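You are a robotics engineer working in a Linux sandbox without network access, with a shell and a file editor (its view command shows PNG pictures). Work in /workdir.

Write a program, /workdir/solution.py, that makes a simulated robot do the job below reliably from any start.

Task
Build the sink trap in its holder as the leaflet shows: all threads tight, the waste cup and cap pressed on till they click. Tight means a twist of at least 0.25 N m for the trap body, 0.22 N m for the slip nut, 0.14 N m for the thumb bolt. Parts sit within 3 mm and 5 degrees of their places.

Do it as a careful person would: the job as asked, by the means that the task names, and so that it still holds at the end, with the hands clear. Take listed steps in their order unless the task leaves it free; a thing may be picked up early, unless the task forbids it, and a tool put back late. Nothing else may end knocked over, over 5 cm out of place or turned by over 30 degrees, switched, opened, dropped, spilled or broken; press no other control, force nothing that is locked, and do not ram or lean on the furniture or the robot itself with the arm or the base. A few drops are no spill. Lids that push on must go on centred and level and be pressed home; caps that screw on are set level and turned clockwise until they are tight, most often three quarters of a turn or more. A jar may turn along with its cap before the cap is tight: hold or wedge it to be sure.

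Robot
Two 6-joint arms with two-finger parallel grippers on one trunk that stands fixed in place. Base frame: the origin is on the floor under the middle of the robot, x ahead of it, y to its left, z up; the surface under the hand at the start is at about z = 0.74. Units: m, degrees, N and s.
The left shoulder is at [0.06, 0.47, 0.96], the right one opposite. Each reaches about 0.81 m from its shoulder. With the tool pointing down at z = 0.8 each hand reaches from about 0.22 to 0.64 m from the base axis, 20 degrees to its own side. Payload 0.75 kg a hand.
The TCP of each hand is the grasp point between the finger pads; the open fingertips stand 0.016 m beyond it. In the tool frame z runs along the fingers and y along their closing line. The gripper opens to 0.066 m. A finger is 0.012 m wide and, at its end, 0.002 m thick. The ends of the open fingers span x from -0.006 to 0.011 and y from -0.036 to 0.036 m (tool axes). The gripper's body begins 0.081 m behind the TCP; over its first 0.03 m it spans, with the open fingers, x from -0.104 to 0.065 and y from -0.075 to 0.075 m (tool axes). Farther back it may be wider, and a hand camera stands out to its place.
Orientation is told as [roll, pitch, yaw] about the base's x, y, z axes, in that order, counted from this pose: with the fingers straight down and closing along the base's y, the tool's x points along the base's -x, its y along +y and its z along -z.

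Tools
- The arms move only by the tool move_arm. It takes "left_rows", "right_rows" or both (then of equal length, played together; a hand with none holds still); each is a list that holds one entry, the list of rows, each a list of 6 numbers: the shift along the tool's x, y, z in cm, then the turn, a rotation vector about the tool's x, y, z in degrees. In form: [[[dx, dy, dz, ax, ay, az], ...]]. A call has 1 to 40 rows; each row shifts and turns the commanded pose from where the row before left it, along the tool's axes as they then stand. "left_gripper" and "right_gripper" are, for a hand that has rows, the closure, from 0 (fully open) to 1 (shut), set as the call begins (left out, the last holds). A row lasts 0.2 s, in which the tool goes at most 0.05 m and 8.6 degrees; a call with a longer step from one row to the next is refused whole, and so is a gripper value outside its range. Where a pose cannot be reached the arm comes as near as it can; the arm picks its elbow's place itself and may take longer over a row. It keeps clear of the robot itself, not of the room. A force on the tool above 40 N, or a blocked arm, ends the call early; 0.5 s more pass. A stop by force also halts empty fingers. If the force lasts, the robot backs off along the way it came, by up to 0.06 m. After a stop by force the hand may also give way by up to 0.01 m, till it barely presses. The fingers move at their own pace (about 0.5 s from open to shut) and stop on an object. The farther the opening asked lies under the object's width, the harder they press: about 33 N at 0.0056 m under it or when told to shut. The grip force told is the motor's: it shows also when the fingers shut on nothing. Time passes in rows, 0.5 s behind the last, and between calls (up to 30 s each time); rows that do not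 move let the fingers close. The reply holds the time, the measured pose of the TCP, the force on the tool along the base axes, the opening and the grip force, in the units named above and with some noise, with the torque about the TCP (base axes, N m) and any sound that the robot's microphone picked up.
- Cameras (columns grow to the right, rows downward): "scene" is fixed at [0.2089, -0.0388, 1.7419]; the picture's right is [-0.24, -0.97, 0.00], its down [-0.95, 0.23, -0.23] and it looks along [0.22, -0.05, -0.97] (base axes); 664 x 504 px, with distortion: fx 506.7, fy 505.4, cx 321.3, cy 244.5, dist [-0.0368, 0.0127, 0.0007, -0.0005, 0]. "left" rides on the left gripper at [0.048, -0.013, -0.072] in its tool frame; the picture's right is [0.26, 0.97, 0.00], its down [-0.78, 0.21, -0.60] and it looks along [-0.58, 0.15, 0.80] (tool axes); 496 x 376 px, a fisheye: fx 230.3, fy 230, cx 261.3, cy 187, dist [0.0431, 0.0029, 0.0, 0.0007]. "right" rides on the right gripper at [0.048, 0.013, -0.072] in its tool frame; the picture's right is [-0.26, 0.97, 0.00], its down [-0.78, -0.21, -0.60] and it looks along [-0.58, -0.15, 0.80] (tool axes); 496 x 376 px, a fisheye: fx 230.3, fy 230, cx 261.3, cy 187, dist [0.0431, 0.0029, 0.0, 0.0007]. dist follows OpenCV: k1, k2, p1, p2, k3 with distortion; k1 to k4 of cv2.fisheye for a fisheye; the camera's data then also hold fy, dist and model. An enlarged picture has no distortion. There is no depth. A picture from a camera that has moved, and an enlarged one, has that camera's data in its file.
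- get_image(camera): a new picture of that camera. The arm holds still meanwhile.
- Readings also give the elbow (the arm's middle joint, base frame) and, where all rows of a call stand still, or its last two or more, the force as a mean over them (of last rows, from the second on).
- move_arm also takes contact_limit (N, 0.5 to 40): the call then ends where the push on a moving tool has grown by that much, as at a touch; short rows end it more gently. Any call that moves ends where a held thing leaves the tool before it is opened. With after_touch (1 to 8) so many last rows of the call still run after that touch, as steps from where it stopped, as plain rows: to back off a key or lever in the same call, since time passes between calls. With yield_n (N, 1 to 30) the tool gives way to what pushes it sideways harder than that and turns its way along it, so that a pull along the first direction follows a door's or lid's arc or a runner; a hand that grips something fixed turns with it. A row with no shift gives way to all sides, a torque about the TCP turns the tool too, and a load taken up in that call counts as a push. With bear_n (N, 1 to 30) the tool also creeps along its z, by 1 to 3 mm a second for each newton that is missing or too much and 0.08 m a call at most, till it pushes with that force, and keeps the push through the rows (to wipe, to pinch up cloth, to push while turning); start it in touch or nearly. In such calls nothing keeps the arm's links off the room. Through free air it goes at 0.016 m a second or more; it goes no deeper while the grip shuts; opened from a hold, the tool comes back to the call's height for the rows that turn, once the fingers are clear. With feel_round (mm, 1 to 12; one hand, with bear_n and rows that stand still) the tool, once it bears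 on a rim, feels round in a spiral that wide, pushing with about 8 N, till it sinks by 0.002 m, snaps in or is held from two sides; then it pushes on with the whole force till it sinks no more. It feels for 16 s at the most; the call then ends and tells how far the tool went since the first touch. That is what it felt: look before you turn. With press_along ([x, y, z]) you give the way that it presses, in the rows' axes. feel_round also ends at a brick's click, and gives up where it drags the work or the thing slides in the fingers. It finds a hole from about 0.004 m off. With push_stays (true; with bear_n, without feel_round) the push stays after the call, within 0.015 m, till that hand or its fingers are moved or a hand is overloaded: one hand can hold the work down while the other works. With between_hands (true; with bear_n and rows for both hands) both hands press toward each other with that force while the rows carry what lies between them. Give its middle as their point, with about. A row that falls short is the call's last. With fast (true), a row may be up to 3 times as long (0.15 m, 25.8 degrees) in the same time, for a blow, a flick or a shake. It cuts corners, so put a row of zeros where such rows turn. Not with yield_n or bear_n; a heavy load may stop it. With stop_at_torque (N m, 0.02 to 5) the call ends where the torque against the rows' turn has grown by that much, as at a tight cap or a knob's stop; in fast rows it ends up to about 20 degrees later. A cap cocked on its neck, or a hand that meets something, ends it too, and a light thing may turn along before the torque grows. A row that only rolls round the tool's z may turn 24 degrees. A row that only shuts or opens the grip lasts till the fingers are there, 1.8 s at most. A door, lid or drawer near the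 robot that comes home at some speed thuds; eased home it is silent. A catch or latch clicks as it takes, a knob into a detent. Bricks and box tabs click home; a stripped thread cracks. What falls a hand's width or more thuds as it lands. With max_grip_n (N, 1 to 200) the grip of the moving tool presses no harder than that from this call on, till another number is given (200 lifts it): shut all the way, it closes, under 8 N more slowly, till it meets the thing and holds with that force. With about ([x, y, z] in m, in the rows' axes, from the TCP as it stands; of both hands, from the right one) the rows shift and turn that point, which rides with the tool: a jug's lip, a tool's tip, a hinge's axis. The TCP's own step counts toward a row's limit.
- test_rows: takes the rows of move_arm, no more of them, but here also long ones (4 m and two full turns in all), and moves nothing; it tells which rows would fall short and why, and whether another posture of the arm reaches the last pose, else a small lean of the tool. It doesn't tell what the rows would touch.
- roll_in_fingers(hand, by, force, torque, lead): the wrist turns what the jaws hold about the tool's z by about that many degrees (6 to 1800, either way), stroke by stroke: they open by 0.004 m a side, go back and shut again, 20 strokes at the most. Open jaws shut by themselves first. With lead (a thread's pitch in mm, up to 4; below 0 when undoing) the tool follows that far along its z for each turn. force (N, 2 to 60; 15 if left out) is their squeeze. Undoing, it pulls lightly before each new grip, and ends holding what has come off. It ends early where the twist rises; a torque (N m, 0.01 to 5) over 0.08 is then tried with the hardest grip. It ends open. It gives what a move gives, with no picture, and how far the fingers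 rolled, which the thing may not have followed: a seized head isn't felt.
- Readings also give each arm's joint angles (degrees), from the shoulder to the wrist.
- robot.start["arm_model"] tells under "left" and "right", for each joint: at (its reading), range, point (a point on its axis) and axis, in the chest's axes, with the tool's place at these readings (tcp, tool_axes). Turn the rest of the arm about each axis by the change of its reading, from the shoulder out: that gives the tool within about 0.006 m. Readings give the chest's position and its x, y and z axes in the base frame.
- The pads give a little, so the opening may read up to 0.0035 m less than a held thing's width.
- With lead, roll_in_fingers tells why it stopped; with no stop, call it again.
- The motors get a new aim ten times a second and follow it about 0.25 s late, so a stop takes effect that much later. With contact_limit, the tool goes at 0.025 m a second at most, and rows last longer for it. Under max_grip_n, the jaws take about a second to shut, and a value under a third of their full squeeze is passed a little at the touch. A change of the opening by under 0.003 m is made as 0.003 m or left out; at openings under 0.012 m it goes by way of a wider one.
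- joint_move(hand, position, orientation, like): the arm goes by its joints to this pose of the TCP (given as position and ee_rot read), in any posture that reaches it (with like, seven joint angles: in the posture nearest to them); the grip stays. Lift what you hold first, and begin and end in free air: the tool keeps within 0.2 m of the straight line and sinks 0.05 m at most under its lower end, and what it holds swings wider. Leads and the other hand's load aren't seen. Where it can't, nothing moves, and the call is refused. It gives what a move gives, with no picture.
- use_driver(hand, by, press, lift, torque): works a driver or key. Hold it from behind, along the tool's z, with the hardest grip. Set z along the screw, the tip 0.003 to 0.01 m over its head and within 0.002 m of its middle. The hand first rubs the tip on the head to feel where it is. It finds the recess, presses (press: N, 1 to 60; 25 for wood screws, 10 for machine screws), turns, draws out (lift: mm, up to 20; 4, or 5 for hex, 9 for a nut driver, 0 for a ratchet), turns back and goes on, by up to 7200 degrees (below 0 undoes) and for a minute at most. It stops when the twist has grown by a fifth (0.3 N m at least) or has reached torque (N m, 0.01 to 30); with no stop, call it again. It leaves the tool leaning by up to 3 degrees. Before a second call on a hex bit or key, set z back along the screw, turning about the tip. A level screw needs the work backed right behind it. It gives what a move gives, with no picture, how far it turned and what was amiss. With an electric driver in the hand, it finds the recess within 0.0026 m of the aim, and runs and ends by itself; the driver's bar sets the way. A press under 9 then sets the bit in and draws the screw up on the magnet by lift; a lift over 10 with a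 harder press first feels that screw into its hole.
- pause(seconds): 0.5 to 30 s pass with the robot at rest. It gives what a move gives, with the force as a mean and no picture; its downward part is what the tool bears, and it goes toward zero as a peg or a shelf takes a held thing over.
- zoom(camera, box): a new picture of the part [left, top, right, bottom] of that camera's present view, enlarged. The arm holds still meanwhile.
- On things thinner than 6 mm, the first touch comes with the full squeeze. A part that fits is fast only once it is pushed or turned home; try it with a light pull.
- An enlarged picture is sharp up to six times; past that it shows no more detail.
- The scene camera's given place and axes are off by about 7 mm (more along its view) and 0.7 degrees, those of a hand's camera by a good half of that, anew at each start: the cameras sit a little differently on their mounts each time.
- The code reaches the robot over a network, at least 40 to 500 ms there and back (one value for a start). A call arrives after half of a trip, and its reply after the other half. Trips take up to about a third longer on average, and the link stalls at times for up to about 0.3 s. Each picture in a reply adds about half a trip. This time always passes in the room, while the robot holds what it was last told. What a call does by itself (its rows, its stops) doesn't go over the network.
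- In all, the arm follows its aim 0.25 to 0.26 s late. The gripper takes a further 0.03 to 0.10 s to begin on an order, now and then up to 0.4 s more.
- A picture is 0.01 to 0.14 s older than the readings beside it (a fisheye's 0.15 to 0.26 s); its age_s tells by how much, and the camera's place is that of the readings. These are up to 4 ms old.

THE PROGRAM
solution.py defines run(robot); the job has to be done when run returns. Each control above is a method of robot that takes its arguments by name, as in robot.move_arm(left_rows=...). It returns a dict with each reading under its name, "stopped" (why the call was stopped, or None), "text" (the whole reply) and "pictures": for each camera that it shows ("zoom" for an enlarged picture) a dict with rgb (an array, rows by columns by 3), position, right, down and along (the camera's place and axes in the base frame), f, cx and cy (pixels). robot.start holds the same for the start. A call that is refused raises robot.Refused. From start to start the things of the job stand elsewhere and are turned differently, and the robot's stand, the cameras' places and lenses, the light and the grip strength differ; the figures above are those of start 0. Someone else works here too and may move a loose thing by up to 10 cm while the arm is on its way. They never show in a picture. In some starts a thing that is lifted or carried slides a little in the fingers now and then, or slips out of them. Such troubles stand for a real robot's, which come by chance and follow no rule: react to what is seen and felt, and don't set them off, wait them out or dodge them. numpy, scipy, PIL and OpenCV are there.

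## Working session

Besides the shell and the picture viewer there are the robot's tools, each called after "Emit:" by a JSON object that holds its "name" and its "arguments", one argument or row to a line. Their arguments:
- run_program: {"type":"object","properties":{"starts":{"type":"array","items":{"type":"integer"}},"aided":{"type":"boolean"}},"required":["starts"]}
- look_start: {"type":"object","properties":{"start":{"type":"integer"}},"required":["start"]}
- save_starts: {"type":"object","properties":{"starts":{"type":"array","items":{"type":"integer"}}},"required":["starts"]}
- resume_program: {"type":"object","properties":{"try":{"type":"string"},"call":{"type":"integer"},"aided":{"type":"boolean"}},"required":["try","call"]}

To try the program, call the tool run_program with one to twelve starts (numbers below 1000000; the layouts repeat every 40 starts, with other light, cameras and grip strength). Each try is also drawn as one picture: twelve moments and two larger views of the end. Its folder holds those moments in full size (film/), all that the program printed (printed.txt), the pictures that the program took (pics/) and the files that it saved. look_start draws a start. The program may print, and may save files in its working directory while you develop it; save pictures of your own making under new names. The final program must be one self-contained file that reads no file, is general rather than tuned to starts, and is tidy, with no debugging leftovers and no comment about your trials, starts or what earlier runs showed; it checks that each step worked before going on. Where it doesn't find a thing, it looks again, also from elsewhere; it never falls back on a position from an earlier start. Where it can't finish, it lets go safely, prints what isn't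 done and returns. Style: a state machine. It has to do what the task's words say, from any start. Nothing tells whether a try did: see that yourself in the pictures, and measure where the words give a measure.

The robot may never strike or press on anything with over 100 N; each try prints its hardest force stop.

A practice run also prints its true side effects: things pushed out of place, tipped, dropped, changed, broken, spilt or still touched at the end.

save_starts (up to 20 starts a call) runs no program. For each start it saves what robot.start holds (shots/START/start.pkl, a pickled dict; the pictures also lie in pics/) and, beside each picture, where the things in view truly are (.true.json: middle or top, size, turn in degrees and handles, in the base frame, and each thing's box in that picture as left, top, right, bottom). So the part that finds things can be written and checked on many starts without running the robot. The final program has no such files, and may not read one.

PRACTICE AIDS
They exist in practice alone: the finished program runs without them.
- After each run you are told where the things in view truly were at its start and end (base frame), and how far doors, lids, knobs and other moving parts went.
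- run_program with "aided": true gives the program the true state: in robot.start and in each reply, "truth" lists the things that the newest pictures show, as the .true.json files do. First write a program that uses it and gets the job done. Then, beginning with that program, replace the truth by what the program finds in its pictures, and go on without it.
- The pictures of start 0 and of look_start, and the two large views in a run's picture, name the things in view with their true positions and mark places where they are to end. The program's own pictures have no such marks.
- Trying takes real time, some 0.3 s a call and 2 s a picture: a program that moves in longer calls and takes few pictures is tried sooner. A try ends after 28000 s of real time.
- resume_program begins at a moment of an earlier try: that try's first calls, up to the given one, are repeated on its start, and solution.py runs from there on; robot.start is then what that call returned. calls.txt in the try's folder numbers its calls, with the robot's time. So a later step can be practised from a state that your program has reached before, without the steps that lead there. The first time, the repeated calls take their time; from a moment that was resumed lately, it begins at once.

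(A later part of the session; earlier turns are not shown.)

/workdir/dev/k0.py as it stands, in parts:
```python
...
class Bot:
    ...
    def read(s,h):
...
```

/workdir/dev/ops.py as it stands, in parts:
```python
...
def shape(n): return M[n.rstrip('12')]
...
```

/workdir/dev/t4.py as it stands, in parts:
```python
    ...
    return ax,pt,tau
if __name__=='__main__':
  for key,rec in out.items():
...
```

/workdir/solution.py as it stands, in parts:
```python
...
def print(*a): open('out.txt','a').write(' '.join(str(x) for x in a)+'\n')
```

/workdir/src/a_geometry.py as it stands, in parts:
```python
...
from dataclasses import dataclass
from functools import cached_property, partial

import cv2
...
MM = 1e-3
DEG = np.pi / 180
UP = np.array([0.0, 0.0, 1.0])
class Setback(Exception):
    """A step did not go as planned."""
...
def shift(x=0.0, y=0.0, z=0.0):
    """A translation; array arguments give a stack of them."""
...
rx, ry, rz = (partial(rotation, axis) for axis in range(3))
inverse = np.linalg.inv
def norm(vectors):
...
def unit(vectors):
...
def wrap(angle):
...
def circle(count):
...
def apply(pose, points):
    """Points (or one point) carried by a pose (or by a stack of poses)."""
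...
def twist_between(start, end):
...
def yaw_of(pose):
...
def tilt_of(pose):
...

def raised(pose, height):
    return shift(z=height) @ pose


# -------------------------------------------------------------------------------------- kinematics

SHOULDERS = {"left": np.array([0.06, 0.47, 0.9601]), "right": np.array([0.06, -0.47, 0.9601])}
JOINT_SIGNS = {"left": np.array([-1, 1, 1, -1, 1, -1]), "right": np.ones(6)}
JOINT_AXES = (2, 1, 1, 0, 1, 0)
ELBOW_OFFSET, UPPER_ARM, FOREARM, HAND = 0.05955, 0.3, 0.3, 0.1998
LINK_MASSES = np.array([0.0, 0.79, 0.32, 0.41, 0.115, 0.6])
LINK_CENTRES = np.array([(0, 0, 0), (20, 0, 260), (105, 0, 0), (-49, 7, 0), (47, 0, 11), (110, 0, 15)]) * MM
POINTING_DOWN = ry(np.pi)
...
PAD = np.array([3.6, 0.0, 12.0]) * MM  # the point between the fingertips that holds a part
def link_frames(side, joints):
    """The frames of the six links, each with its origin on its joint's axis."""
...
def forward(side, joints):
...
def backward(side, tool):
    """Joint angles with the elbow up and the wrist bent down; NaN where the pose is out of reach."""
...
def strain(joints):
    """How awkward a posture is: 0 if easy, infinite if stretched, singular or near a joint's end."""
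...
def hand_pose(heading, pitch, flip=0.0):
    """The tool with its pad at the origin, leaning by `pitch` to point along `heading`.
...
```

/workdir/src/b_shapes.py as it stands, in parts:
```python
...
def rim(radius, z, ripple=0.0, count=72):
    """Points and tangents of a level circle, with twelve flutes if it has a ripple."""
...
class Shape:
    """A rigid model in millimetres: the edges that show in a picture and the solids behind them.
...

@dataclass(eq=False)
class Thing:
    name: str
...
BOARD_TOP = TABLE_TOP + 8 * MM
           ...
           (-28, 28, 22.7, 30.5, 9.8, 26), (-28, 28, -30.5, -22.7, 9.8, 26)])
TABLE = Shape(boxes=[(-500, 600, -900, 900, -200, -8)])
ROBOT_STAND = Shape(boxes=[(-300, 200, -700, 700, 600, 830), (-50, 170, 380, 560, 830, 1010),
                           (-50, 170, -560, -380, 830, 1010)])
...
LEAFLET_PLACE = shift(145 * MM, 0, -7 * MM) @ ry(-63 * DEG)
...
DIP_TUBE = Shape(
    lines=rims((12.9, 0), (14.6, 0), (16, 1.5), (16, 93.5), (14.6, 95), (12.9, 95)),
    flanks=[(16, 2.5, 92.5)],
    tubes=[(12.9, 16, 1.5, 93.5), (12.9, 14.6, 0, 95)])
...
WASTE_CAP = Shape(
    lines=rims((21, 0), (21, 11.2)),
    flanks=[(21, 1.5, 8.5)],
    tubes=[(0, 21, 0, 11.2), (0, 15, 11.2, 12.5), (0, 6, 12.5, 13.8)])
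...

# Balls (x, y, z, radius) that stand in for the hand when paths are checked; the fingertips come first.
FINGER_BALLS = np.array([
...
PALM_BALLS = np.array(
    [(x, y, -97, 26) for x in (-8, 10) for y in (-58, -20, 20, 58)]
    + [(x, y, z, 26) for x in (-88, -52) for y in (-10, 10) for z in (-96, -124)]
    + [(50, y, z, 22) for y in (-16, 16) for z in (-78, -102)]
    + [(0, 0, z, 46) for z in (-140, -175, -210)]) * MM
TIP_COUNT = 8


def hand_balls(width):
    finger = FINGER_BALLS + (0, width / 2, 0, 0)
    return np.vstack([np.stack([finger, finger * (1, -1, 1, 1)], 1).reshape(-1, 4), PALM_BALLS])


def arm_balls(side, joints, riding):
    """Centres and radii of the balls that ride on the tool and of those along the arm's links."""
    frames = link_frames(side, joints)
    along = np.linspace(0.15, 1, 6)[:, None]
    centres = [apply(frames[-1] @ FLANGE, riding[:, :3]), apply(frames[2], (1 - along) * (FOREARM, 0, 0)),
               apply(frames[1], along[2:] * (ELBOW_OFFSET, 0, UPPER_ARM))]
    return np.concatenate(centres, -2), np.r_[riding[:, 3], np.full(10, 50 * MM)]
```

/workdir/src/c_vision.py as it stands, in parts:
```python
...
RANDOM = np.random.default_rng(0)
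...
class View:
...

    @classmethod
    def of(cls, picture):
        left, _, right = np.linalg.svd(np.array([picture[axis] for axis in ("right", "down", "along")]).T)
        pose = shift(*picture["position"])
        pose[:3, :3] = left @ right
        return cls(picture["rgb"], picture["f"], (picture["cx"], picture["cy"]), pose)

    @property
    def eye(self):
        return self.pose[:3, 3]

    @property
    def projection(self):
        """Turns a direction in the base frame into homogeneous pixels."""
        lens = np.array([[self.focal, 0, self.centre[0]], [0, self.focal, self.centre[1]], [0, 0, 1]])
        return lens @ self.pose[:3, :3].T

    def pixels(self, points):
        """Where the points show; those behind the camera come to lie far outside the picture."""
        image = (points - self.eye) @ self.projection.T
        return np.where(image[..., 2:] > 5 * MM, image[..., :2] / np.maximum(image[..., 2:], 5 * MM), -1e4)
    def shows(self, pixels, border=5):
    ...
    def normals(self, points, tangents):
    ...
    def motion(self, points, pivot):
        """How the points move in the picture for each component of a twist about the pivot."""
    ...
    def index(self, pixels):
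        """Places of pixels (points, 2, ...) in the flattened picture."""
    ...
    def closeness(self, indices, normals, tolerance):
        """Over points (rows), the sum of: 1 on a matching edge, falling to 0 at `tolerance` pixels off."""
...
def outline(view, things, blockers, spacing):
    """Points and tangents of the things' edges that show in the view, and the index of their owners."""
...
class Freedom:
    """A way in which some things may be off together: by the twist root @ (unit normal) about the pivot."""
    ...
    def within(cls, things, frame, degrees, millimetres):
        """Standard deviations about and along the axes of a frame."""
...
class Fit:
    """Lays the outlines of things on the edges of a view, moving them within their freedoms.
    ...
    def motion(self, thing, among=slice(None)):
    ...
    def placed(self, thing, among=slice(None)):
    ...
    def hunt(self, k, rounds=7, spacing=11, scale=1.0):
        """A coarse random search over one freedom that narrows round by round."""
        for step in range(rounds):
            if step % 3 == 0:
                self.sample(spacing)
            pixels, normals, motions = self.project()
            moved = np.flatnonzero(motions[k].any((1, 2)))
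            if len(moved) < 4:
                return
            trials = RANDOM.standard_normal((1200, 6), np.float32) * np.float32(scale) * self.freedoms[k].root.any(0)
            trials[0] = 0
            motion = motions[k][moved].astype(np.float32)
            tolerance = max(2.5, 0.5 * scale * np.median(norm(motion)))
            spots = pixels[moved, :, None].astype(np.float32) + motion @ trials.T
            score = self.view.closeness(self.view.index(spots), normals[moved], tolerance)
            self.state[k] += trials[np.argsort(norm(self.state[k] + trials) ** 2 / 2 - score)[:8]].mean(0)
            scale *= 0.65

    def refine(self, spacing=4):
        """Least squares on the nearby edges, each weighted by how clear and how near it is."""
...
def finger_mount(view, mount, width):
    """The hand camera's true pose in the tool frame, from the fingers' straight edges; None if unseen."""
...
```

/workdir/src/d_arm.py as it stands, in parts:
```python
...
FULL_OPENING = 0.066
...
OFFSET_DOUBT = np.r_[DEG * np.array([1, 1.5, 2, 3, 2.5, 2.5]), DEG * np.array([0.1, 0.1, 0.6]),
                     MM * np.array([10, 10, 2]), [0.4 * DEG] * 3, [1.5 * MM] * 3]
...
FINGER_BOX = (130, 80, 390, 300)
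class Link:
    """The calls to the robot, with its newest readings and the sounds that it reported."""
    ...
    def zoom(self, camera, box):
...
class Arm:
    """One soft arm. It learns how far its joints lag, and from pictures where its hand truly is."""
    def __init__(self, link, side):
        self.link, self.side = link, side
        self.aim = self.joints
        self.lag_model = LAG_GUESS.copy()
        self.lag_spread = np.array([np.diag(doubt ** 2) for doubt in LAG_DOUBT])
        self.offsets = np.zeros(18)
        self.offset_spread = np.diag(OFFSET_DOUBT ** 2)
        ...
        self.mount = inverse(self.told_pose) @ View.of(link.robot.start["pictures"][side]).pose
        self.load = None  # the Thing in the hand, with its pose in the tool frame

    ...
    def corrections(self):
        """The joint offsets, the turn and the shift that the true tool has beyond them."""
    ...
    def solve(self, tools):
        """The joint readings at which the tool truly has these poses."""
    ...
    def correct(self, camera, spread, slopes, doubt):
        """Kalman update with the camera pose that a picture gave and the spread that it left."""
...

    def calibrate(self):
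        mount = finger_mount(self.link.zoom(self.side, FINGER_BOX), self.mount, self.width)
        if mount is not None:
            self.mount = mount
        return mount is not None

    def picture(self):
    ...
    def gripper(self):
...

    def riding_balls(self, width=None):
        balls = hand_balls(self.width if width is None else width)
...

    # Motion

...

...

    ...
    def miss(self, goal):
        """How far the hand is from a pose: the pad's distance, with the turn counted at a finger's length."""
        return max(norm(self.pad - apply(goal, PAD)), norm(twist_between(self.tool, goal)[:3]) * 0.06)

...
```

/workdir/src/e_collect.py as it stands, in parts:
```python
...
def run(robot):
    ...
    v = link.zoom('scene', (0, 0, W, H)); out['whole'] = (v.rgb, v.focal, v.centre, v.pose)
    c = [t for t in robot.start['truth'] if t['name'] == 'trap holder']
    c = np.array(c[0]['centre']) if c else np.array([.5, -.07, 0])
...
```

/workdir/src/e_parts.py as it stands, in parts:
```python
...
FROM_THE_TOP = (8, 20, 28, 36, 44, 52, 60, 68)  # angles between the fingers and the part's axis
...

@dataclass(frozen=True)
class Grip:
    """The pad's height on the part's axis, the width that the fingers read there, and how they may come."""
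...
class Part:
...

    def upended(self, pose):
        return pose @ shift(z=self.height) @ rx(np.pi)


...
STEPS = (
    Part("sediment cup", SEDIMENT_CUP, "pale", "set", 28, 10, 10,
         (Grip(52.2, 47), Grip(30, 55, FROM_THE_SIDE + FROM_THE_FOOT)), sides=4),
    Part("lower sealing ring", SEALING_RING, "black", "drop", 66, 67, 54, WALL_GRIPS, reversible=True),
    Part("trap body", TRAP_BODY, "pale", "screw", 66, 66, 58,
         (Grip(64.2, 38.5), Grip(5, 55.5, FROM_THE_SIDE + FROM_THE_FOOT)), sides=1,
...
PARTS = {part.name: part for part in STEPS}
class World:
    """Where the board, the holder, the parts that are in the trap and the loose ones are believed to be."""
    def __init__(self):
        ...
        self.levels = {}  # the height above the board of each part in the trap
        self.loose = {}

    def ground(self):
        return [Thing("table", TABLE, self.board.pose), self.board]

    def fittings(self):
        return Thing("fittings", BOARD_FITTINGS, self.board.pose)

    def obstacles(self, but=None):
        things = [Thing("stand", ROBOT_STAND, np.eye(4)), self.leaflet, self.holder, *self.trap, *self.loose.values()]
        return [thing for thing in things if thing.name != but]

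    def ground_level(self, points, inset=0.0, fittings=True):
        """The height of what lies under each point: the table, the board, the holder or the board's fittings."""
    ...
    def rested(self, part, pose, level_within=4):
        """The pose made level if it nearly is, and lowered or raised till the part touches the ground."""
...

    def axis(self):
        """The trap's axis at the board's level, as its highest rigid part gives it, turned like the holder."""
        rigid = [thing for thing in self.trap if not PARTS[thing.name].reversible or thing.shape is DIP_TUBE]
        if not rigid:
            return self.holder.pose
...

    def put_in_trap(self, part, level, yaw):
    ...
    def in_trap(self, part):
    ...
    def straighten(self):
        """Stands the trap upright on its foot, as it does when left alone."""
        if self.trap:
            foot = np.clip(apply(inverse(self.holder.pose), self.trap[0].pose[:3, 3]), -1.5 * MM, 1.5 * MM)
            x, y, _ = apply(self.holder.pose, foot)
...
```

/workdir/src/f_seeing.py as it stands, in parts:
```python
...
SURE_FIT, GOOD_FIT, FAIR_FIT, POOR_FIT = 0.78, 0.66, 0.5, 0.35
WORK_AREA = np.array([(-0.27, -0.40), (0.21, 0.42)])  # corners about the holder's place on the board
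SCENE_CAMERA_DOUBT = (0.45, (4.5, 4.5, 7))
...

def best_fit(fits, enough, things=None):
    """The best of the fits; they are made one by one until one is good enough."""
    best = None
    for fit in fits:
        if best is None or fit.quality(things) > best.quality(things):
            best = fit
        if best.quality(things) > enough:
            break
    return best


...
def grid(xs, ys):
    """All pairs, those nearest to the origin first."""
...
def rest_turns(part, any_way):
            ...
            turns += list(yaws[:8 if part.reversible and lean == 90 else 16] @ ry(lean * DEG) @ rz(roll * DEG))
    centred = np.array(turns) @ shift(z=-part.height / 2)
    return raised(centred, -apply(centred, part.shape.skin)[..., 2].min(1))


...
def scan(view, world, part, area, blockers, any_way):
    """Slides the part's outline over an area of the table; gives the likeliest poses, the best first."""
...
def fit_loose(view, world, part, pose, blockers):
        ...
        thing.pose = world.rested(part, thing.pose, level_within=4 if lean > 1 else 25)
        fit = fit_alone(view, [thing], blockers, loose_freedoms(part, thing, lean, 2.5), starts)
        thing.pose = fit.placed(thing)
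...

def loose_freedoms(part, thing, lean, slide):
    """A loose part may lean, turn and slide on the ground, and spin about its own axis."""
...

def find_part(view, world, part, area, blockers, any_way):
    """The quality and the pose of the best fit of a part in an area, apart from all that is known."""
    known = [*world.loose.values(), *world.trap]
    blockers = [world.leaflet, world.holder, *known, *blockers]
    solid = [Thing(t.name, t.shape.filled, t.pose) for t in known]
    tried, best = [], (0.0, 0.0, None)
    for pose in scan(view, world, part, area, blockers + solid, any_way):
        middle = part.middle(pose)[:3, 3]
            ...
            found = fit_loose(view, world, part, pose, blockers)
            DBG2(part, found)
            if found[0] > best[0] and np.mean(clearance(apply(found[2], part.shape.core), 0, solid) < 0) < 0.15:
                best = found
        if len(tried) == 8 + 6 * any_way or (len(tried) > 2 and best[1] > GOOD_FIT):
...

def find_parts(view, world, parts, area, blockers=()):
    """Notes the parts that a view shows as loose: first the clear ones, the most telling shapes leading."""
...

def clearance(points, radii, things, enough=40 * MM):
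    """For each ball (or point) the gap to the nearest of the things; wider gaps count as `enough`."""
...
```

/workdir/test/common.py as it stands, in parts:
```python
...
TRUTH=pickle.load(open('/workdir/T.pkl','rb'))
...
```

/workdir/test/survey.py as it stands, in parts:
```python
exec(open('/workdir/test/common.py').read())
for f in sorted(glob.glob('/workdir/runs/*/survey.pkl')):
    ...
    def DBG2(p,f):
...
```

```bash
cd /workdir && mkdir -p old && mv src/e_collect.py old/ && python3 - <<'E'
p='src/a_geometry.py'; s=open(p).read()
s=s.replace("from functools import cached_property, partial\n","from functools import cache, cached_property, partial\nfrom itertools import permutations, product\n")
s=s.replace('''def raised(pose, height):
    return shift(z=height) @ pose
''','''def raised(pose, height):
    return shift(z=height) @ pose


def backed(tool, distance):
    return tool @ shift(z=-distance)


def spun_like(pose, other):
    """The pose turned about its own z axis to come nearest to the other."""
    return pose @ rz(yaw_of(inverse(pose) @ other))
''')
open(p,'w').write(s)

p='src/b_shapes.py'; s=open(p).read()
a=s.index('def arm_balls')
s=s[:a]+'''def link_balls(side, joints):
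    """Centres of the balls along the forearm and the upper arm."""
    frames = link_frames(side, joints)
    along = np.linspace(0.15, 1, 6)[:, None]
    return np.concatenate([apply(frames[2], (1 - along) * (FOREARM, 0, 0)),
                           apply(frames[1], along[2:] * (ELBOW_OFFSET, 0, UPPER_ARM))], -2)


class Balls:
    """A shape made of balls, for distances alone."""

    def __init__(self, centres, radii):
        self.centres, self.radii = centres, radii
        self.bounds = (centres - radii[:, None]).min(0), (centres + radii[:, None]).max(0)

    def distance(self, points):
        squares = (points ** 2).sum(1)[:, None] - 2 * points @ self.centres.T + (self.centres ** 2).sum(1)
        return (np.sqrt(abs(squares)) - self.radii).min(1)


'''
s=s.replace("TIP_COUNT = 8\n","LINK_RADIUS = 50 * MM\n").replace("when paths are checked; the fingertips come first.","when paths are checked.")
s=s.replace("    return np.vstack([np.stack([finger, finger * (1, -1, 1, 1)], 1).reshape(-1, 4), PALM_BALLS])","    return np.vstack([finger, finger * (1, -1, 1, 1), PALM_BALLS])")
open(p,'w').write(s)

p='src/c_vision.py'; s=open(p).read()
s=s.replace('''            if len(moved) < 4:
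                return
''','''            if len(moved) < 4 or scale * np.percentile(norm(motions[k][moved]), 90) < 1:
                return
''')
open(p,'w').write(s)

p='src/d_arm.py'; s=open(p).read()
s=s.replace('''    @property
    def tool(self):
        joints, scene, turn, move = self.corrections()
        pose = forward(self.side, self.joints + joints)
        return scene @ shift(*(pose[:3, 3] + move)) @ turn @ shift(*-pose[:3, 3]) @ pose
''','''    def tool_at(self, readings):
        """The tool's true poses at these joint readings."""
        joints, scene, turn, move = self.corrections()
        poses = forward(self.side, readings + joints)
        poses[..., :3, :3] = turn[:3, :3] @ poses[..., :3, :3]
        poses[..., :3, 3] += move
        return scene @ poses

    @property
    def tool(self):
        return self.tool_at(self.joints)
''')
s=s.replace('''    def calibrate(self):
        mount = finger_mount(self.link.zoom(self.side, FINGER_BOX), self.mount, self.width)
        if mount is not None:
            self.mount = mount
        return mount is not None
''','''    def lose_bearings(self):
        self.offset_spread += np.diag(OFFSET_DOUBT ** 2) / 4
        self.has_bearings = False

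    def calibrate(self):
        """Finds out how the camera sits on the hand, by the open fingers in its picture."""
        mount = finger_mount(self.link.zoom(self.side, FINGER_BOX), self.mount, self.width)
        if mount is not None:
            self.mount, self.calibrated = mount, True
''')
s=s.replace("        self.load = None  # the Thing","        self.calibrated = self.has_bearings = False\n        self.load = None  # the Thing")
a=s.index('    def riding_balls'); b=s.index('    # Motion')
s=s[:a]+'''    def balls(self, joints, width, loaded=False):
        """Centres and radii of the balls that stand in for the arm at these joint readings."""
        riding = hand_balls(width)
        if loaded and self.load:
            skin = apply(self.load.pose, self.load.shape.skin[::5])
            riding = np.vstack([riding, np.c_[skin, np.zeros(len(skin))]])
        links = link_balls(self.side, joints)
        centres = np.concatenate([apply(self.tool_at(joints), riding[:, :3]), links], -2)
        return centres, np.r_[riding[:, 3], np.full(links.shape[-2], LINK_RADIUS)]

    def body(self, joints=None):
        return Thing("arm", Balls(*self.balls(self.joints if joints is None else joints, self.width)), np.eye(4))

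'''+s[b:]
s=s.replace('''        """How far the hand is from a pose: the pad's distance, with the turn counted at a finger's length."""
        return max(norm(self.pad - apply(goal, PAD)), norm(twist_between(self.tool, goal)[:3]) * 0.06)''',
'''        """How far the hand is from a pose; height counts half, and a turn counts at a finger's length."""
        return max(norm((self.pad - apply(goal, PAD)) * (1, 1, 0.5)), norm(twist_between(self.tool, goal)[:3]) * 0.06)''')
open(p,'w').write(s)

p='src/e_parts.py'; s=open(p).read()
s=s.replace('''    def upended(self, pose):
        return pose @ shift(z=self.height) @ rx(np.pi)
''','''    def alike(self, pose):
        """The poses that cannot be told from this one."""
        spun = pose @ rz(circle(self.sides or 24))
        return np.vstack([spun, spun @ shift(z=self.height) @ rx(np.pi)]) if self.reversible else spun
''')
s=s.replace("        self.loose = {}\n","        self.loose = {}\n        self.steadied = False  # whether a hand holds the trap\n")
s=s.replace('''    def ground(self):
        return [Thing("table", TABLE, self.board.pose), self.board]

''','')
s=s.replace('''    def obstacles(self, but=None):
        things = [Thing("stand", ROBOT_STAND, np.eye(4)), self.leaflet, self.holder, *self.trap, *self.loose.values()]
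        return [thing for thing in things if thing.name != but]
''','''    def obstacles(self, but=()):
        things = [Thing("stand", ROBOT_STAND, np.eye(4)), self.leaflet, self.holder, *self.trap, *self.loose.values()]
        return [thing for thing in things if thing.name not in [other.name for other in but]]

    def top_near(self, point):
        """The height of the highest thing under a hand that is at this point."""
        skins = [apply(thing.pose, thing.shape.skin) for thing in (*self.trap, *self.loose.values())]
        return max(skin[norm((skin - point)[:, :2]) < 50 * MM, 2].max(initial=BOARD_TOP + 10 * MM)
                   for skin in skins + [point[None] - UP])
''')
s=s.replace('''    def axis(self):
        """The trap's axis at the board's level, as its highest rigid part gives it, turned like the holder."""
        rigid = [thing for thing in self.trap if not PARTS[thing.name].reversible or thing.shape is DIP_TUBE]
''','''    def axis(self, but=None):
        """The trap's axis at the board's level, as its highest rigid part gives it, turned like the holder."""
        rigid = [thing for thing in self.trap if PARTS[thing.name].height > 10 * MM and thing is not but]
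''')
s=s.replace("        if self.trap:\n            foot","        if self.trap and not self.steadied:\n            foot")
open(p,'w').write(s)

p='src/b_shapes.py'; s=open(p).read()
s=s.replace("TABLE = Shape(boxes=[(-500, 600, -900, 900, -200, -8)])\n","")
open(p,'w').write(s)

p='src/f_seeing.py'; s=open(p).read()
s=s.replace('''def best_fit(fits, enough, things=None):
    """The best of the fits; they are made one by one until one is good enough."""
    best = None
    for fit in fits:
        if best is None or fit.quality(things) > best.quality(things):
            best = fit
        if best.quality(things) > enough:
''','''def best_fit(fits, enough, rating=Fit.quality):
    """The best of the fits; they are made one by one until one is good enough."""
    best = None
    for fit in fits:
        if best is None or rating(fit) > rating(best):
            best = fit
        if rating(best) > enough:
''')
a=s.index('def loose_freedoms'); b=s.index('def find_part(')
s=s[:a]+'''def part_freedoms(thing, lean, slide, rise=None):
    """A part may lean, turn, slide and rise a little (degrees and millimetres), and spin about its own axis."""
    middle = PARTS[thing.name].middle(thing.pose)
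    return [Freedom.within([thing], shift(*middle[:3, 3]), (lean, lean, 7), (slide, slide, rise or 0.6 + lean / 10)),
            Freedom.within([thing], middle, (0, 0, 6), 0)]


'''+s[b:]
s=s.replace("loose_freedoms(part, thing, lean, 2.5)","part_freedoms(thing, lean, 2.5)")
s=s.replace('''    """The quality and the pose of the best fit of a part in an area, apart from all that is known."""
    known = [*world.loose.values(), *world.trap]
    blockers = [world.leaflet, world.holder, *known, *blockers]
    solid = [Thing(t.name, t.shape.filled, t.pose) for t in known]
    tried, best = [], (0.0, 0.0, None)
    for pose in scan(view, world, part, area, blockers + solid, any_way):''','''    """The quality and the pose of the best fit of a part in an area, apart from all that is known."""
    known = [*world.loose.values(), *world.trap]
    blockers = [world.leaflet, world.holder, *blockers] + [Thing(t.name, t.shape.filled, t.pose) for t in known]
    tried, best = [], (0.0, 0.0, None)
    for pose in scan(view, world, part, area, blockers, any_way):''')
s=s.replace('''            DBG2(part, found)
            if found[0] > best[0] and np.mean(clearance(apply(found[2], part.shape.core), 0, solid) < 0) < 0.15:
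''','''            if found[0] > best[0] and not overlaps(part, found[2], known):
''')
a=s.index('def find_parts('); b=s.index('def clearance')
s=s[:a]+'''def overlaps(part, pose, things):
    solids = [Thing(thing.name, thing.shape.filled, thing.pose) for thing in things]
    return np.mean(clearance(apply(pose, part.shape.core), 0, solids) < 0) > 0.15


def find_parts(view, world, parts, area, blockers=()):
    """Notes the parts that a view shows as loose. The clearest fits have the first choice of a place."""
    for any_way, bar in ((False, SURE_FIT), (False, GOOD_FIT + 0.04), (True, FAIR_FIT + 0.1)):
        missing = [part for part in parts if part.name not in world.loose]
        found = [(*find_part(view, world, part, area, blockers, any_way), part) for part in missing]
        for quality, pose, part in sorted(found, key=lambda entry: (entry[2].shape is WASTE_CAP, -entry[0])):
            if quality > bar and not overlaps(part, pose, world.loose.values()):
                world.loose[part.name] = Thing(part.name, part.shape, pose)


'''+s[b:]
s=s.replace("WORK_AREA = np.array([(-0.27, -0.40), (0.21, 0.42)])","WORK_AREA = np.array([(-0.26, -0.40), (0.22, 0.42)])")
open(p,'w').write(s)
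E
cat > src/g_looking.py <<'E'
# ----------------------------------------------------------------------------- the hand's own view

def look(arm, other_arm, world, focus=None, doubt=()):
    """Finds the hand camera against the board and all on it, and fits the focus within its doubt.

    Gives the view and how well the focus fitted.
    """
    world.straighten()
    slopes, camera_doubt = arm.camera_doubt()
    view = arm.picture()
    standing = [world.holder, *world.trap]
    loose = [thing for thing in world.loose.values() if thing is focus or view.shows(view.pixels(thing.pose[:3, 3]))]
    things = [world.board, *standing, *loose]
    blockers = [arm.gripper(), other_arm.gripper()] + ([arm.carried()] if arm.load else [])
    freedoms = [Freedom(things, view.eye, np.linalg.cholesky(camera_doubt)),
                Freedom.within(standing, world.holder.pose, (0, 0, 0.3), (0.5, 0.5, 0))]
    for swaying, play in ((world.trap, 0.7), (world.trap[3:], 0.2)):
        if swaying:
            freedoms.append(Freedom.within(swaying, swaying[0].pose, (0.4, 0.4, 2), (play, play, 0.3)))
    freedoms += [part_freedoms(thing, 3, 2.5)[0] for thing in loose if thing is not focus]
    if focus:
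        freedoms += part_freedoms(focus, *doubt)

    def fits():
        for scale in (1.0, 1.0, 1.6, 2.5):
            fit = Fit(view, things, blockers, freedoms)
            fit.hunt(0, scale=scale)
            if focus:
                fit.hunt(len(freedoms) - 2, rounds=5, spacing=8)
            yield fit.refine()

    fit = best_fit(fits(), GOOD_FIT, lambda one: (one.quality() + one.quality([focus] if focus else None)) / 2)
    quality = fit.quality([focus])
    if max(fit.quality(), fit.quality([thing for thing in things if thing is not focus])) < FAIR_FIT:
        arm.lose_bearings()
        raise Setback(f"the {arm.side} hand's camera does not see what it should")
    root = freedoms[0].root
    camera = inverse(fit.motion(world.board)) @ view.pose
    arm.correct(camera, root @ fit.spread[:6, :6] @ root.T, slopes, camera_doubt)
    view.pose = arm.tool @ arm.mount
    moved = standing + [thing for thing in loose if thing is focus and quality > FAIR_FIT]
    for thing, pose in [(thing, fit.placed(thing, slice(1, None))) for thing in moved]:
        thing.pose = pose
    return view, quality


def best_spin(view, thing, blockers):
    """The thing's pose turned about its own axis to where its outline fits best."""
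    def evidence(pose):
        points, tangents, _ = outline(view, [Thing(thing.name, thing.shape, pose)], blockers, 5)
        places = view.index(view.pixels(points))[:, None]
        return view.closeness(places, view.normals(points, tangents), 3)[0] - POOR_FIT * len(points)

    sides = PARTS[thing.name].sides
    return max(thing.pose @ rz(wrap(circle(30)) / sides), key=evidence) if sides else thing.pose


def fit_load(view, arm, world):
    """Finds how the part sits in the fingers, in which it may have slid or swung. Gives the fit's quality."""
    carried, blockers = arm.carried(), [arm.gripper(), *world.trap]
    spin = part_freedoms(carried, 0, 0)[1]

    def fits():
        for scale in (1, 2, 4, 4):
            play = Freedom.within([carried], arm.tool @ shift(*PAD), (2, 4 * scale, 2), (1.5 * scale, 1, 1.5 * scale))
            fit = Fit(view, [carried], blockers, [play, spin])
            fit.hunt(0, rounds=4 + scale, spacing=7)
            yield fit.refine()

    fit = best_fit(fits(), GOOD_FIT)
    if fit.quality() > FAIR_FIT:
        arm.load.pose = inverse(arm.tool) @ fit.placed(carried)
    return fit.quality()


E
cat > src/h_planning.py <<'E'
# ---------------------------------------------------------------------------------------- planning

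STAND_OFF = 62 * MM
STEEPEST = 72 * DEG  # the most that a hand leans when it picks or places
STAGING_COST = 6.0  # of putting a part down to take it anew, in units of strain
OUTLET_TO_THE_FRONT = np.pi + 11 * DEG  # how the trap body starts on its thread to end as the leaflet shows


@dataclass
class Pick:
    """How to take a part, and where to put it down first if it cannot go straight into the trap."""
    arm: Arm
    grip: Grip
    pose: np.ndarray  # of the part, among those that look alike
    tool: np.ndarray
    rest: np.ndarray
    cost: float


@dataclass
class Sweep:
    """How a hand holds a part in the trap, and over which headings it can turn it clockwise."""
    arm: Arm
    pitch: float
    flip: float
    start: float
    span: float
    cost: float


@cache
def grasps(part, grip):
    """The tool's poses in the part's frame, without those that differ only by the part's symmetry."""
    headings = circle(24)[:24 // part.sides] if part.sides else [0.0]
    return np.array([grip.tool(heading, pitch * DEG, flip)
                     for heading, pitch, flip in product(headings, grip.pitches, (0, np.pi))])


class Planner:
    """Chooses arms, grasps and paths by what they cost in strain and in closeness to other things."""

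    def __init__(self, world, arms):
        self.world, self.arms = world, arms

    def crowding(self, centres, radii, near=(), others=(), margin=5 * MM):
        """The cost of coming close to things, infinite at a touch. Fingers may come near some of them."""
        ground = self.world.ground_level(centres.reshape(-1, 3)).reshape(centres.shape[:-1])
        close = np.minimum(centres[..., 2] - radii - ground, clearance(centres, radii, near))
        apart = clearance(centres, radii, [*self.world.obstacles(but=near), *others], 4 * margin + 20 * MM)
        room = (np.minimum(apart, close + 5 * MM) / (margin + 0.4 * radii)).min(-1)
        touch = (np.minimum(apart, close) < 0.3 * radii - 0.5 * MM).any(-1)
        return np.where(touch, np.inf, 6 * np.maximum(1 - room, 0) ** 2)

    def costs(self, arm, tools, stand_offs, width, near=(), others=(), steepest=STEEPEST, margin=5 * MM):
        """The cost of bringing the tool to each pose from its stand-off; infinite where that cannot be."""
        pitch = np.pi - tilt_of(tools)
        costs, upright = np.full(pitch.shape, np.inf), pitch < steepest
        joints, before = arm.solve(tools[upright]), arm.solve(stand_offs[upright])
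        effort = strain(joints) + strain(before) / 2 + ((pitch[upright] / steepest - 0.45) / 0.36) ** 2
        usable = (effort < 20) & (abs(joints - before).max(-1) < 60 * DEG)
        effort[usable] += self.crowding(*arm.balls(joints[usable], width), near, others, margin)
        costs[upright] = np.where(usable, effort, np.inf)
        return costs

    # Taking parts and bringing them in

    def resting_costs(self, arm, part, pose, tools, width):
        """For tool poses that hold the part where it rests outside the trap."""
        near = [Thing(part.name, part.shape, pose), *self.world.trap]
        return self.costs(arm, tools, backed(tools, STAND_OFF), width, near)

    def entering_costs(self, arm, part, held, width):
        """The part's spins on the trap's axis, and the cost of each with each way (columns) to hold it."""
        spins = circle(4) if part.sides == 4 else circle(24) + OUTLET_TO_THE_FRONT
        tools = (self.world.axis() @ shift(z=part.entry * MM) @ rz(spins))[:, None] @ held
        near = [*self.world.trap, Thing(part.name, part.shape, shift(z=-1))]
        costs = self.costs(arm, tools, raised(tools, (part.mouth + 30 - part.entry) * MM), width, near)
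        costs += 1.5 * (tools[..., 2, 0] > 0)  # a camera on the high side sees little under the part
        if part.turns:
            costs = 0.6 * costs + 0.2 * (np.roll(costs, 1, 0) + np.roll(costs, 2, 0))
        if part.sides == 1:
            costs[1:] += STAGING_COST + 3
        return spins, costs

    def rests(self, part):
        """Poses in which the part can be put down, on a few level spots with room around them."""
        spots = apply(self.world.board.pose, np.c_[grid(np.arange(-6, 3), np.arange(-12, 13)) * 0.03, np.zeros(225)])
        around = np.vstack([rim(radius, 0, count=24)[0] for radius in np.arange(5, 56, 10) * MM])
        levels = self.world.ground_level((spots[:, None] + around).reshape(-1, 3)).reshape(len(spots), -1)
        spots[:, 2] = levels[:, 0]
        others = self.world.obstacles(but=[part])
        room = np.minimum(*(clearance(spots + height * UP, 0, others, 0.1) for height in (5 * MM, 40 * MM)))
        merit = np.where((np.ptp(levels, axis=1) < MM) & (room > 60 * MM), room - 0.15 * abs(spots[:, 1]), -1)
        turns = list(rz(circle(4 if part.sides == 1 else 1))) if part.stands else []
        for roll in part.lying:
            turns += list(rz(circle(8)[:4 if part.reversible else 8]) @ ry(np.pi / 2) @ rz(roll * DEG))
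        turns, rests = grounded(part, turns), []
        while merit.max() > -1 and len(rests) < 3 * len(turns):
            spot = spots[merit.argmax()]
            rests += list(shift(*spot) @ turns)
            merit[norm(spots - spot) < 0.15] = -1
        return rests

    def pick(self, part, restlessness=0.0, stagings=0):
        """The cheapest way to take a loose part and get it into the trap; restlessness varies the choice."""
        hands = list(product(self.arms, part.grips))
        ways = [(arm, grip, held) for arm, grip in hands for held in grasps(part, grip)]

        def holding(pose):
            return np.hstack([self.resting_costs(arm, part, pose, part.alike(pose)[:, None] @ grasps(part, grip),
                                                 grip.opening) for arm, grip in hands])

        pose = self.world.loose[part.name].pose
        taking = holding(pose)
        taking += restlessness * RANDOM.random(taking.shape)
        ahead = np.hstack([self.entering_costs(arm, part, grasps(part, grip), grip.width * MM)[1].min(0)
                           for arm, grip in hands])
        detour, next_rests = STAGING_COST * (1 + stagings), [None] * len(ways)
        rests = self.rests(part) if (taking + ahead).min() > detour + 1 else []
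        resting = np.array([holding(rest).min(0) for rest in rests])
        for _ in range(2 if rests else 0):
            staged = detour + resting + (resting + ahead).min(1)[:, None]
            for way in np.flatnonzero(staged.min(0) < ahead):
                ahead[way], next_rests[way] = staged[:, way].min(), rests[staged[:, way].argmin()]
        alike, way = np.unravel_index(np.argmin(taking + ahead), taking.shape)
        if not np.isfinite(taking[alike, way] + ahead[way]):
            raise Setback("no hand can take it from where it lies")
        arm, grip, held = ways[way]
        turned = part.alike(pose)[alike]
        return Pick(arm, grip, spun_like(turned, pose), turned @ held, next_rests[way], taking[alike, way] + ahead[way])

    # Turning parts

    def sweep(self, arm, part, others=()):
        """The best pitch and range of headings for turning a part that is in the trap."""
        grip, thing, sweeps = part.grips[0], self.world.in_trap(part), []
        lift = self.world.top_near(thing.pose[:3, 3]) + 30 * MM - thing.pose[2, 3] - grip.height * MM
        headings = circle(72)
        for pitch, flip in product(np.array(FROM_THE_TOP[:6]) * DEG, (0, np.pi)):
            tools = self.world.axis() @ shift(z=part.seat * MM) @ grip.tool(headings, pitch, flip)
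            costs = self.costs(arm, tools, raised(tools, lift), grip.opening, self.world.trap, others)
            for steps in range(6, 25, 2):
                windows = np.array([np.roll(costs, step) for step in range(steps + 1)])
                total = (windows.max(0) + windows.mean(0)) / 2 + 3 * 24 / steps
                sweeps.append(Sweep(arm, pitch, flip, headings[total.argmin()], steps * 5 * DEG, total.min()))
        return min(sweeps, key=lambda sweep: sweep.cost)

    def steadying(self, part):
        """For turning a part with one hand while the other holds the waste cup: sweep, helper, helper's grasp."""
        cup = PARTS["waste cup"]
        held = cup.grips[1].tool(circle(36)[:, None], np.array([52, 60, 68, 80, 90]) * DEG).reshape(-1, 4, 4)
        held = shift(z=cup.seat * MM) @ np.vstack([held, held @ shift(*PAD) @ rz(np.pi) @ shift(*-PAD)])
        tools, plans = self.world.axis() @ held, []
        for arm, helper in permutations(self.arms):
            costs = self.costs(helper, tools, backed(tools, STAND_OFF), FULL_OPENING, self.world.trap,
                               steepest=150 * DEG)
            for k in np.argsort(costs)[:12:2]:
                if np.isfinite(costs[k]):
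                    sweep = self.sweep(arm, part, [helper.body(helper.solve(tools[k]))])
                    plans.append((costs[k] + sweep.cost, sweep, helper, held[k]))
        if not any(np.isfinite(plan[0]) for plan in plans):
            raise Setback("there is no room for both hands at the trap")
        return min(plans, key=lambda plan: plan[0])[1:]

    # Getting about

    def viewpoint(self, point, distances, arms):
        """The arm and the tool pose from which a point is seen most easily."""
        aimed = shift(*point) @ hand_pose(circle(24)[:, None], np.array([8, 20, 32, 44]) * DEG)
        tools = np.vstack([backed(aimed, distance).reshape(-1, 4, 4) for distance in distances])
        costs = np.array([self.costs(arm, tools, tools, FULL_OPENING, margin=40 * MM) for arm in arms])
        costs += 8 * norm(tools[:, :3, 3] - point)
        if not np.isfinite(costs.min()):
            raise Setback("no hand can get a look at the place")
        which, best = np.unravel_index(costs.argmin(), costs.shape)
        return arms[which], tools[best]

    def route(self, arm, goal):
        """Joint postures that lead the arm and its load clear of everything to the goal."""
        others = [other.body() for other in self.arms if other is not arm]
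        ends = [arm.joints, goal]
        vias = [arm.solve(raised(arm.tool_at(end), height)) for end in ends for height in (0.05, 0.12, 0.22)]
        vias += [np.r_[end[0], np.array([-20, 100, 0, 70, 0]) * DEG] for end in ends]
        stops = ends + [via for via in vias if np.isfinite(strain(via))]

        def length(first, second):
            return norm((stops[second] - stops[first]) * (1, 1, 1, 0.4, 0.4, 0.4)) + 0.1

        @cache
        def risk(first, second):
            path = np.linspace(stops[first], stops[second], 2 + int(length(first, second) / (2.5 * DEG)))[1:]
            margin = (22 if arm.has_bearings else 45) * MM
            return self.crowding(*arm.balls(path, arm.width, loaded=True), (), others, margin).sum() / 4

        def total(measure, path):
            return sum(map(measure, path, path[1:]))

        paths = [(0, *between, 1) for count in range(4) for between in permutations(range(2, len(stops)), count)]
        least, best = np.inf, None
        for path in sorted(paths, key=partial(total, length)):
            if total(length, path) < least and total(length, path) + total(risk, path) < least:
                least, best = total(length, path) + total(risk, path), path
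        if best is None:
            raise Setback(f"the {arm.side} arm finds no free way")
        return [stops[stop] for stop in best[1:]]


def parking(arm, eye):
    """The arm's resting posture beside the board, and the one that hides least from the scene camera."""
    inward = -np.sign(SHOULDERS[arm.side][1])
    postures = [backward(arm.side, shift(0.40, -0.52 * inward, 1.02) @ hand_pose(0.0, 10 * DEG))]
    postures += [np.array([waist * inward, -25, 115, 0, 90, 0]) * DEG for waist in (0, -60, 80)]
    rays = unit(np.c_[grid(np.linspace(0.26, 0.66, 9), np.linspace(-0.48, 0.36, 18)), np.full(162, BOARD_TOP)] - eye)
    centres, radii = arm.balls(np.array(postures), FULL_OPENING)
    covered = (norm(np.cross((centres - eye)[:, :, None], rays)) < radii[:, None] + 10 * MM).any(1).sum(1)
    return postures[0], postures[np.argmin(covered + np.arange(len(postures)) * 1.5)]


E
python3 - <<'E'
p='/workdir/src/f_seeing.py'; s=open(p).read()
s=s.replace('''    centred = np.array(turns) @ shift(z=-part.height / 2)
    return raised(''','''    return grounded(part, turns)


def grounded(part, turns):
    """Poses of the part, turned in these ways, with its middle over the origin and its lowest point at 0."""
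    centred = np.array(turns) @ shift(z=-part.height / 2)
    return raised(''')
open(p,'w').write(s)
p='/workdir/src/e_parts.py'; s=open(p).read()
s=s.replace("@dataclass(frozen=True)\nclass Part:","@dataclass(eq=False)\nclass Part:")
open(p,'w').write(s)
E
cat > test/plans.py <<'E'
exec(open('/workdir/test/common.py').read())
class FakeRobot:
    start=pickle.load(open('/workdir/shots/0/start.pkl','rb'))
class FakeArm(Arm):
    q=None
    joints=property(lambda s: Arm.joints.fget(s) if s.q is None else s.q)
def truth_world(s):
    T=TRUTH[s]; w=World(); c=T['trap holder']['centre']; w.board.pose=shift(c[0],c[1],BOARD_TOP); w.holder.pose=w.board.pose.copy()
    lf=T.get('sink trap leaflet'); w.leaflet.pose=w.board.pose@LEAFLET_PLACE
    if lf: w.leaflet.pose=shift(*lf['centre'][:2],.741)@rz((lf['yaw']+90)*DEG)@shift(-.0965)@ry(-63*DEG)
    rng=np.random.default_rng(s)
    for p in STEPS:
        if 'ring' in p.name: w.loose[p.name]=Thing(p.name,p.shape,w.board.pose@shift(-.045,.125 if 'lower' in p.name else -.125,.0075)); continue
        t=T[p.name]; ti=t['tilt']*DEG; m=np.array(t['centre'])
        if ti>1: R=rz(rng.uniform(0,7))@ry(ti)@rz(rng.choice([1,-1])*np.pi/2)
        elif ti>.05:
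            l=m-w.board.pose[:3,3]; d=[abs(l[0]+.175),abs(l[1]+.265),abs(l[0]-.105),abs(l[1]-.265)]; R=rz(np.pi+np.argmin(d)*np.pi/2)@ry(ti)
        else: R=rz((t['yaw']-90)*DEG)
        w.loose[p.name]=Thing(p.name,p.shape,w.rested(p,shift(*m)@R@shift(-.0147*(p.sides==1),0,-p.height/2)))
    return w
if __name__=='__main__':
  for s in map(int,sys.argv[1:]):
    w=truth_world(s); link=Link(FakeRobot); arms=[FakeArm(link,h) for h in SHOULDERS]; P=Planner(w,arms); out=[]; t0=time.process_time()
    for a in arms: a.q=parking(a,np.array([.2,0,1.7]))[0]; a.has_bearings=True
    for p in STEPS:
        txt=''
        try:
            for n in range(3):
                k=P.pick(p,0,n); a=k.arm; held=inverse(k.pose)@k.tool; txt+=f'{a.side[0].upper()}{round((np.pi-tilt_of(held))/DEG)}'+('f' if held[2,0]>0 else '')
                if k.rest is None: break
                w.loose[p.name].pose=k.rest; txt+='>'+('lie' if tilt_of(k.rest)>1 else 'up')+'>'
            txt+=f':{k.cost:.1f}'; rest=a.q; r=P.route(a,a.solve(backed(k.tool,STAND_OFF))); txt+='v'*(len(r)-1)
            a.q=a.solve(raised(k.tool,.04)); a.load=Thing(p.name,p.shape,inverse(held)); del w.loose[p.name]
            sp,c=P.entering_costs(a,p,held[None],k.grip.width*MM); r=P.route(a,a.solve(w.axis()@shift(z=(p.mouth+30)*MM)@rz(sp[c.argmin()])@held)); txt+='w'*(len(r)-1)
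            if p.sides==1 and c.argmin(): txt+='(off)'
            a.q=rest; a.load=None
        except Setback as e: txt+=f' !!{e}'; w.loose.pop(p.name,0); a.q=rest; a.load=None
        w.put_in_trap(p,p.seat*MM,np.pi)
        try:
            if p.steadied: sw,h,held=P.steadying(p); txt+=f' H{round((np.pi-tilt_of(held))/DEG)}'+('f' if held[2,0]>0 else '')
            elif p.turns: sw=min((P.sweep(a,p) for a in arms),key=lambda x:x.cost)
            if p.turns: txt+=f' [{sw.arm.side[0].upper()}{sw.pitch/DEG:.0f}{"f"*(sw.flip>0)} {sw.span/DEG:.0f} {sw.cost:.1f}]'
        except Setback as e: txt+=f' !!{e}'
        out.append(p.name.split()[-1][:3]+' '+txt)
    print(s,(w.board.pose[:2,3]*100).round().astype(int),f'{time.process_time()-t0:.0f}s','|'.join(out),flush=True)
E
python3 test/plans.py 0 1 2
```

```text
Traceback (most recent call last):
  File "/workdir/test/plans.py", line 29, in <module>
    k=P.pick(p,0,n); a=k.arm; held=inverse(k.pose)@k.tool; txt+=f'{a.side[0].upper()}{round((np.pi-tilt_of(held))/DEG)}'+('f' if held[2,0]>0 else '')
  File "/workdir/src/h_planning.py", line 127, in pick
    raise Setback("no hand can take it from where it lies")
Setback: no hand can take it from where it lies

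During handling of the above exception, another exception occurred:

Traceback (most recent call last):
  File "/workdir/test/plans.py", line 37, in <module>
    except Setback as e: txt+=f' !!{e}'; w.loose.pop(p.name,0); a.q=rest; a.load=None
                                                                    ^^^^
NameError: name 'rest' is not defined
```

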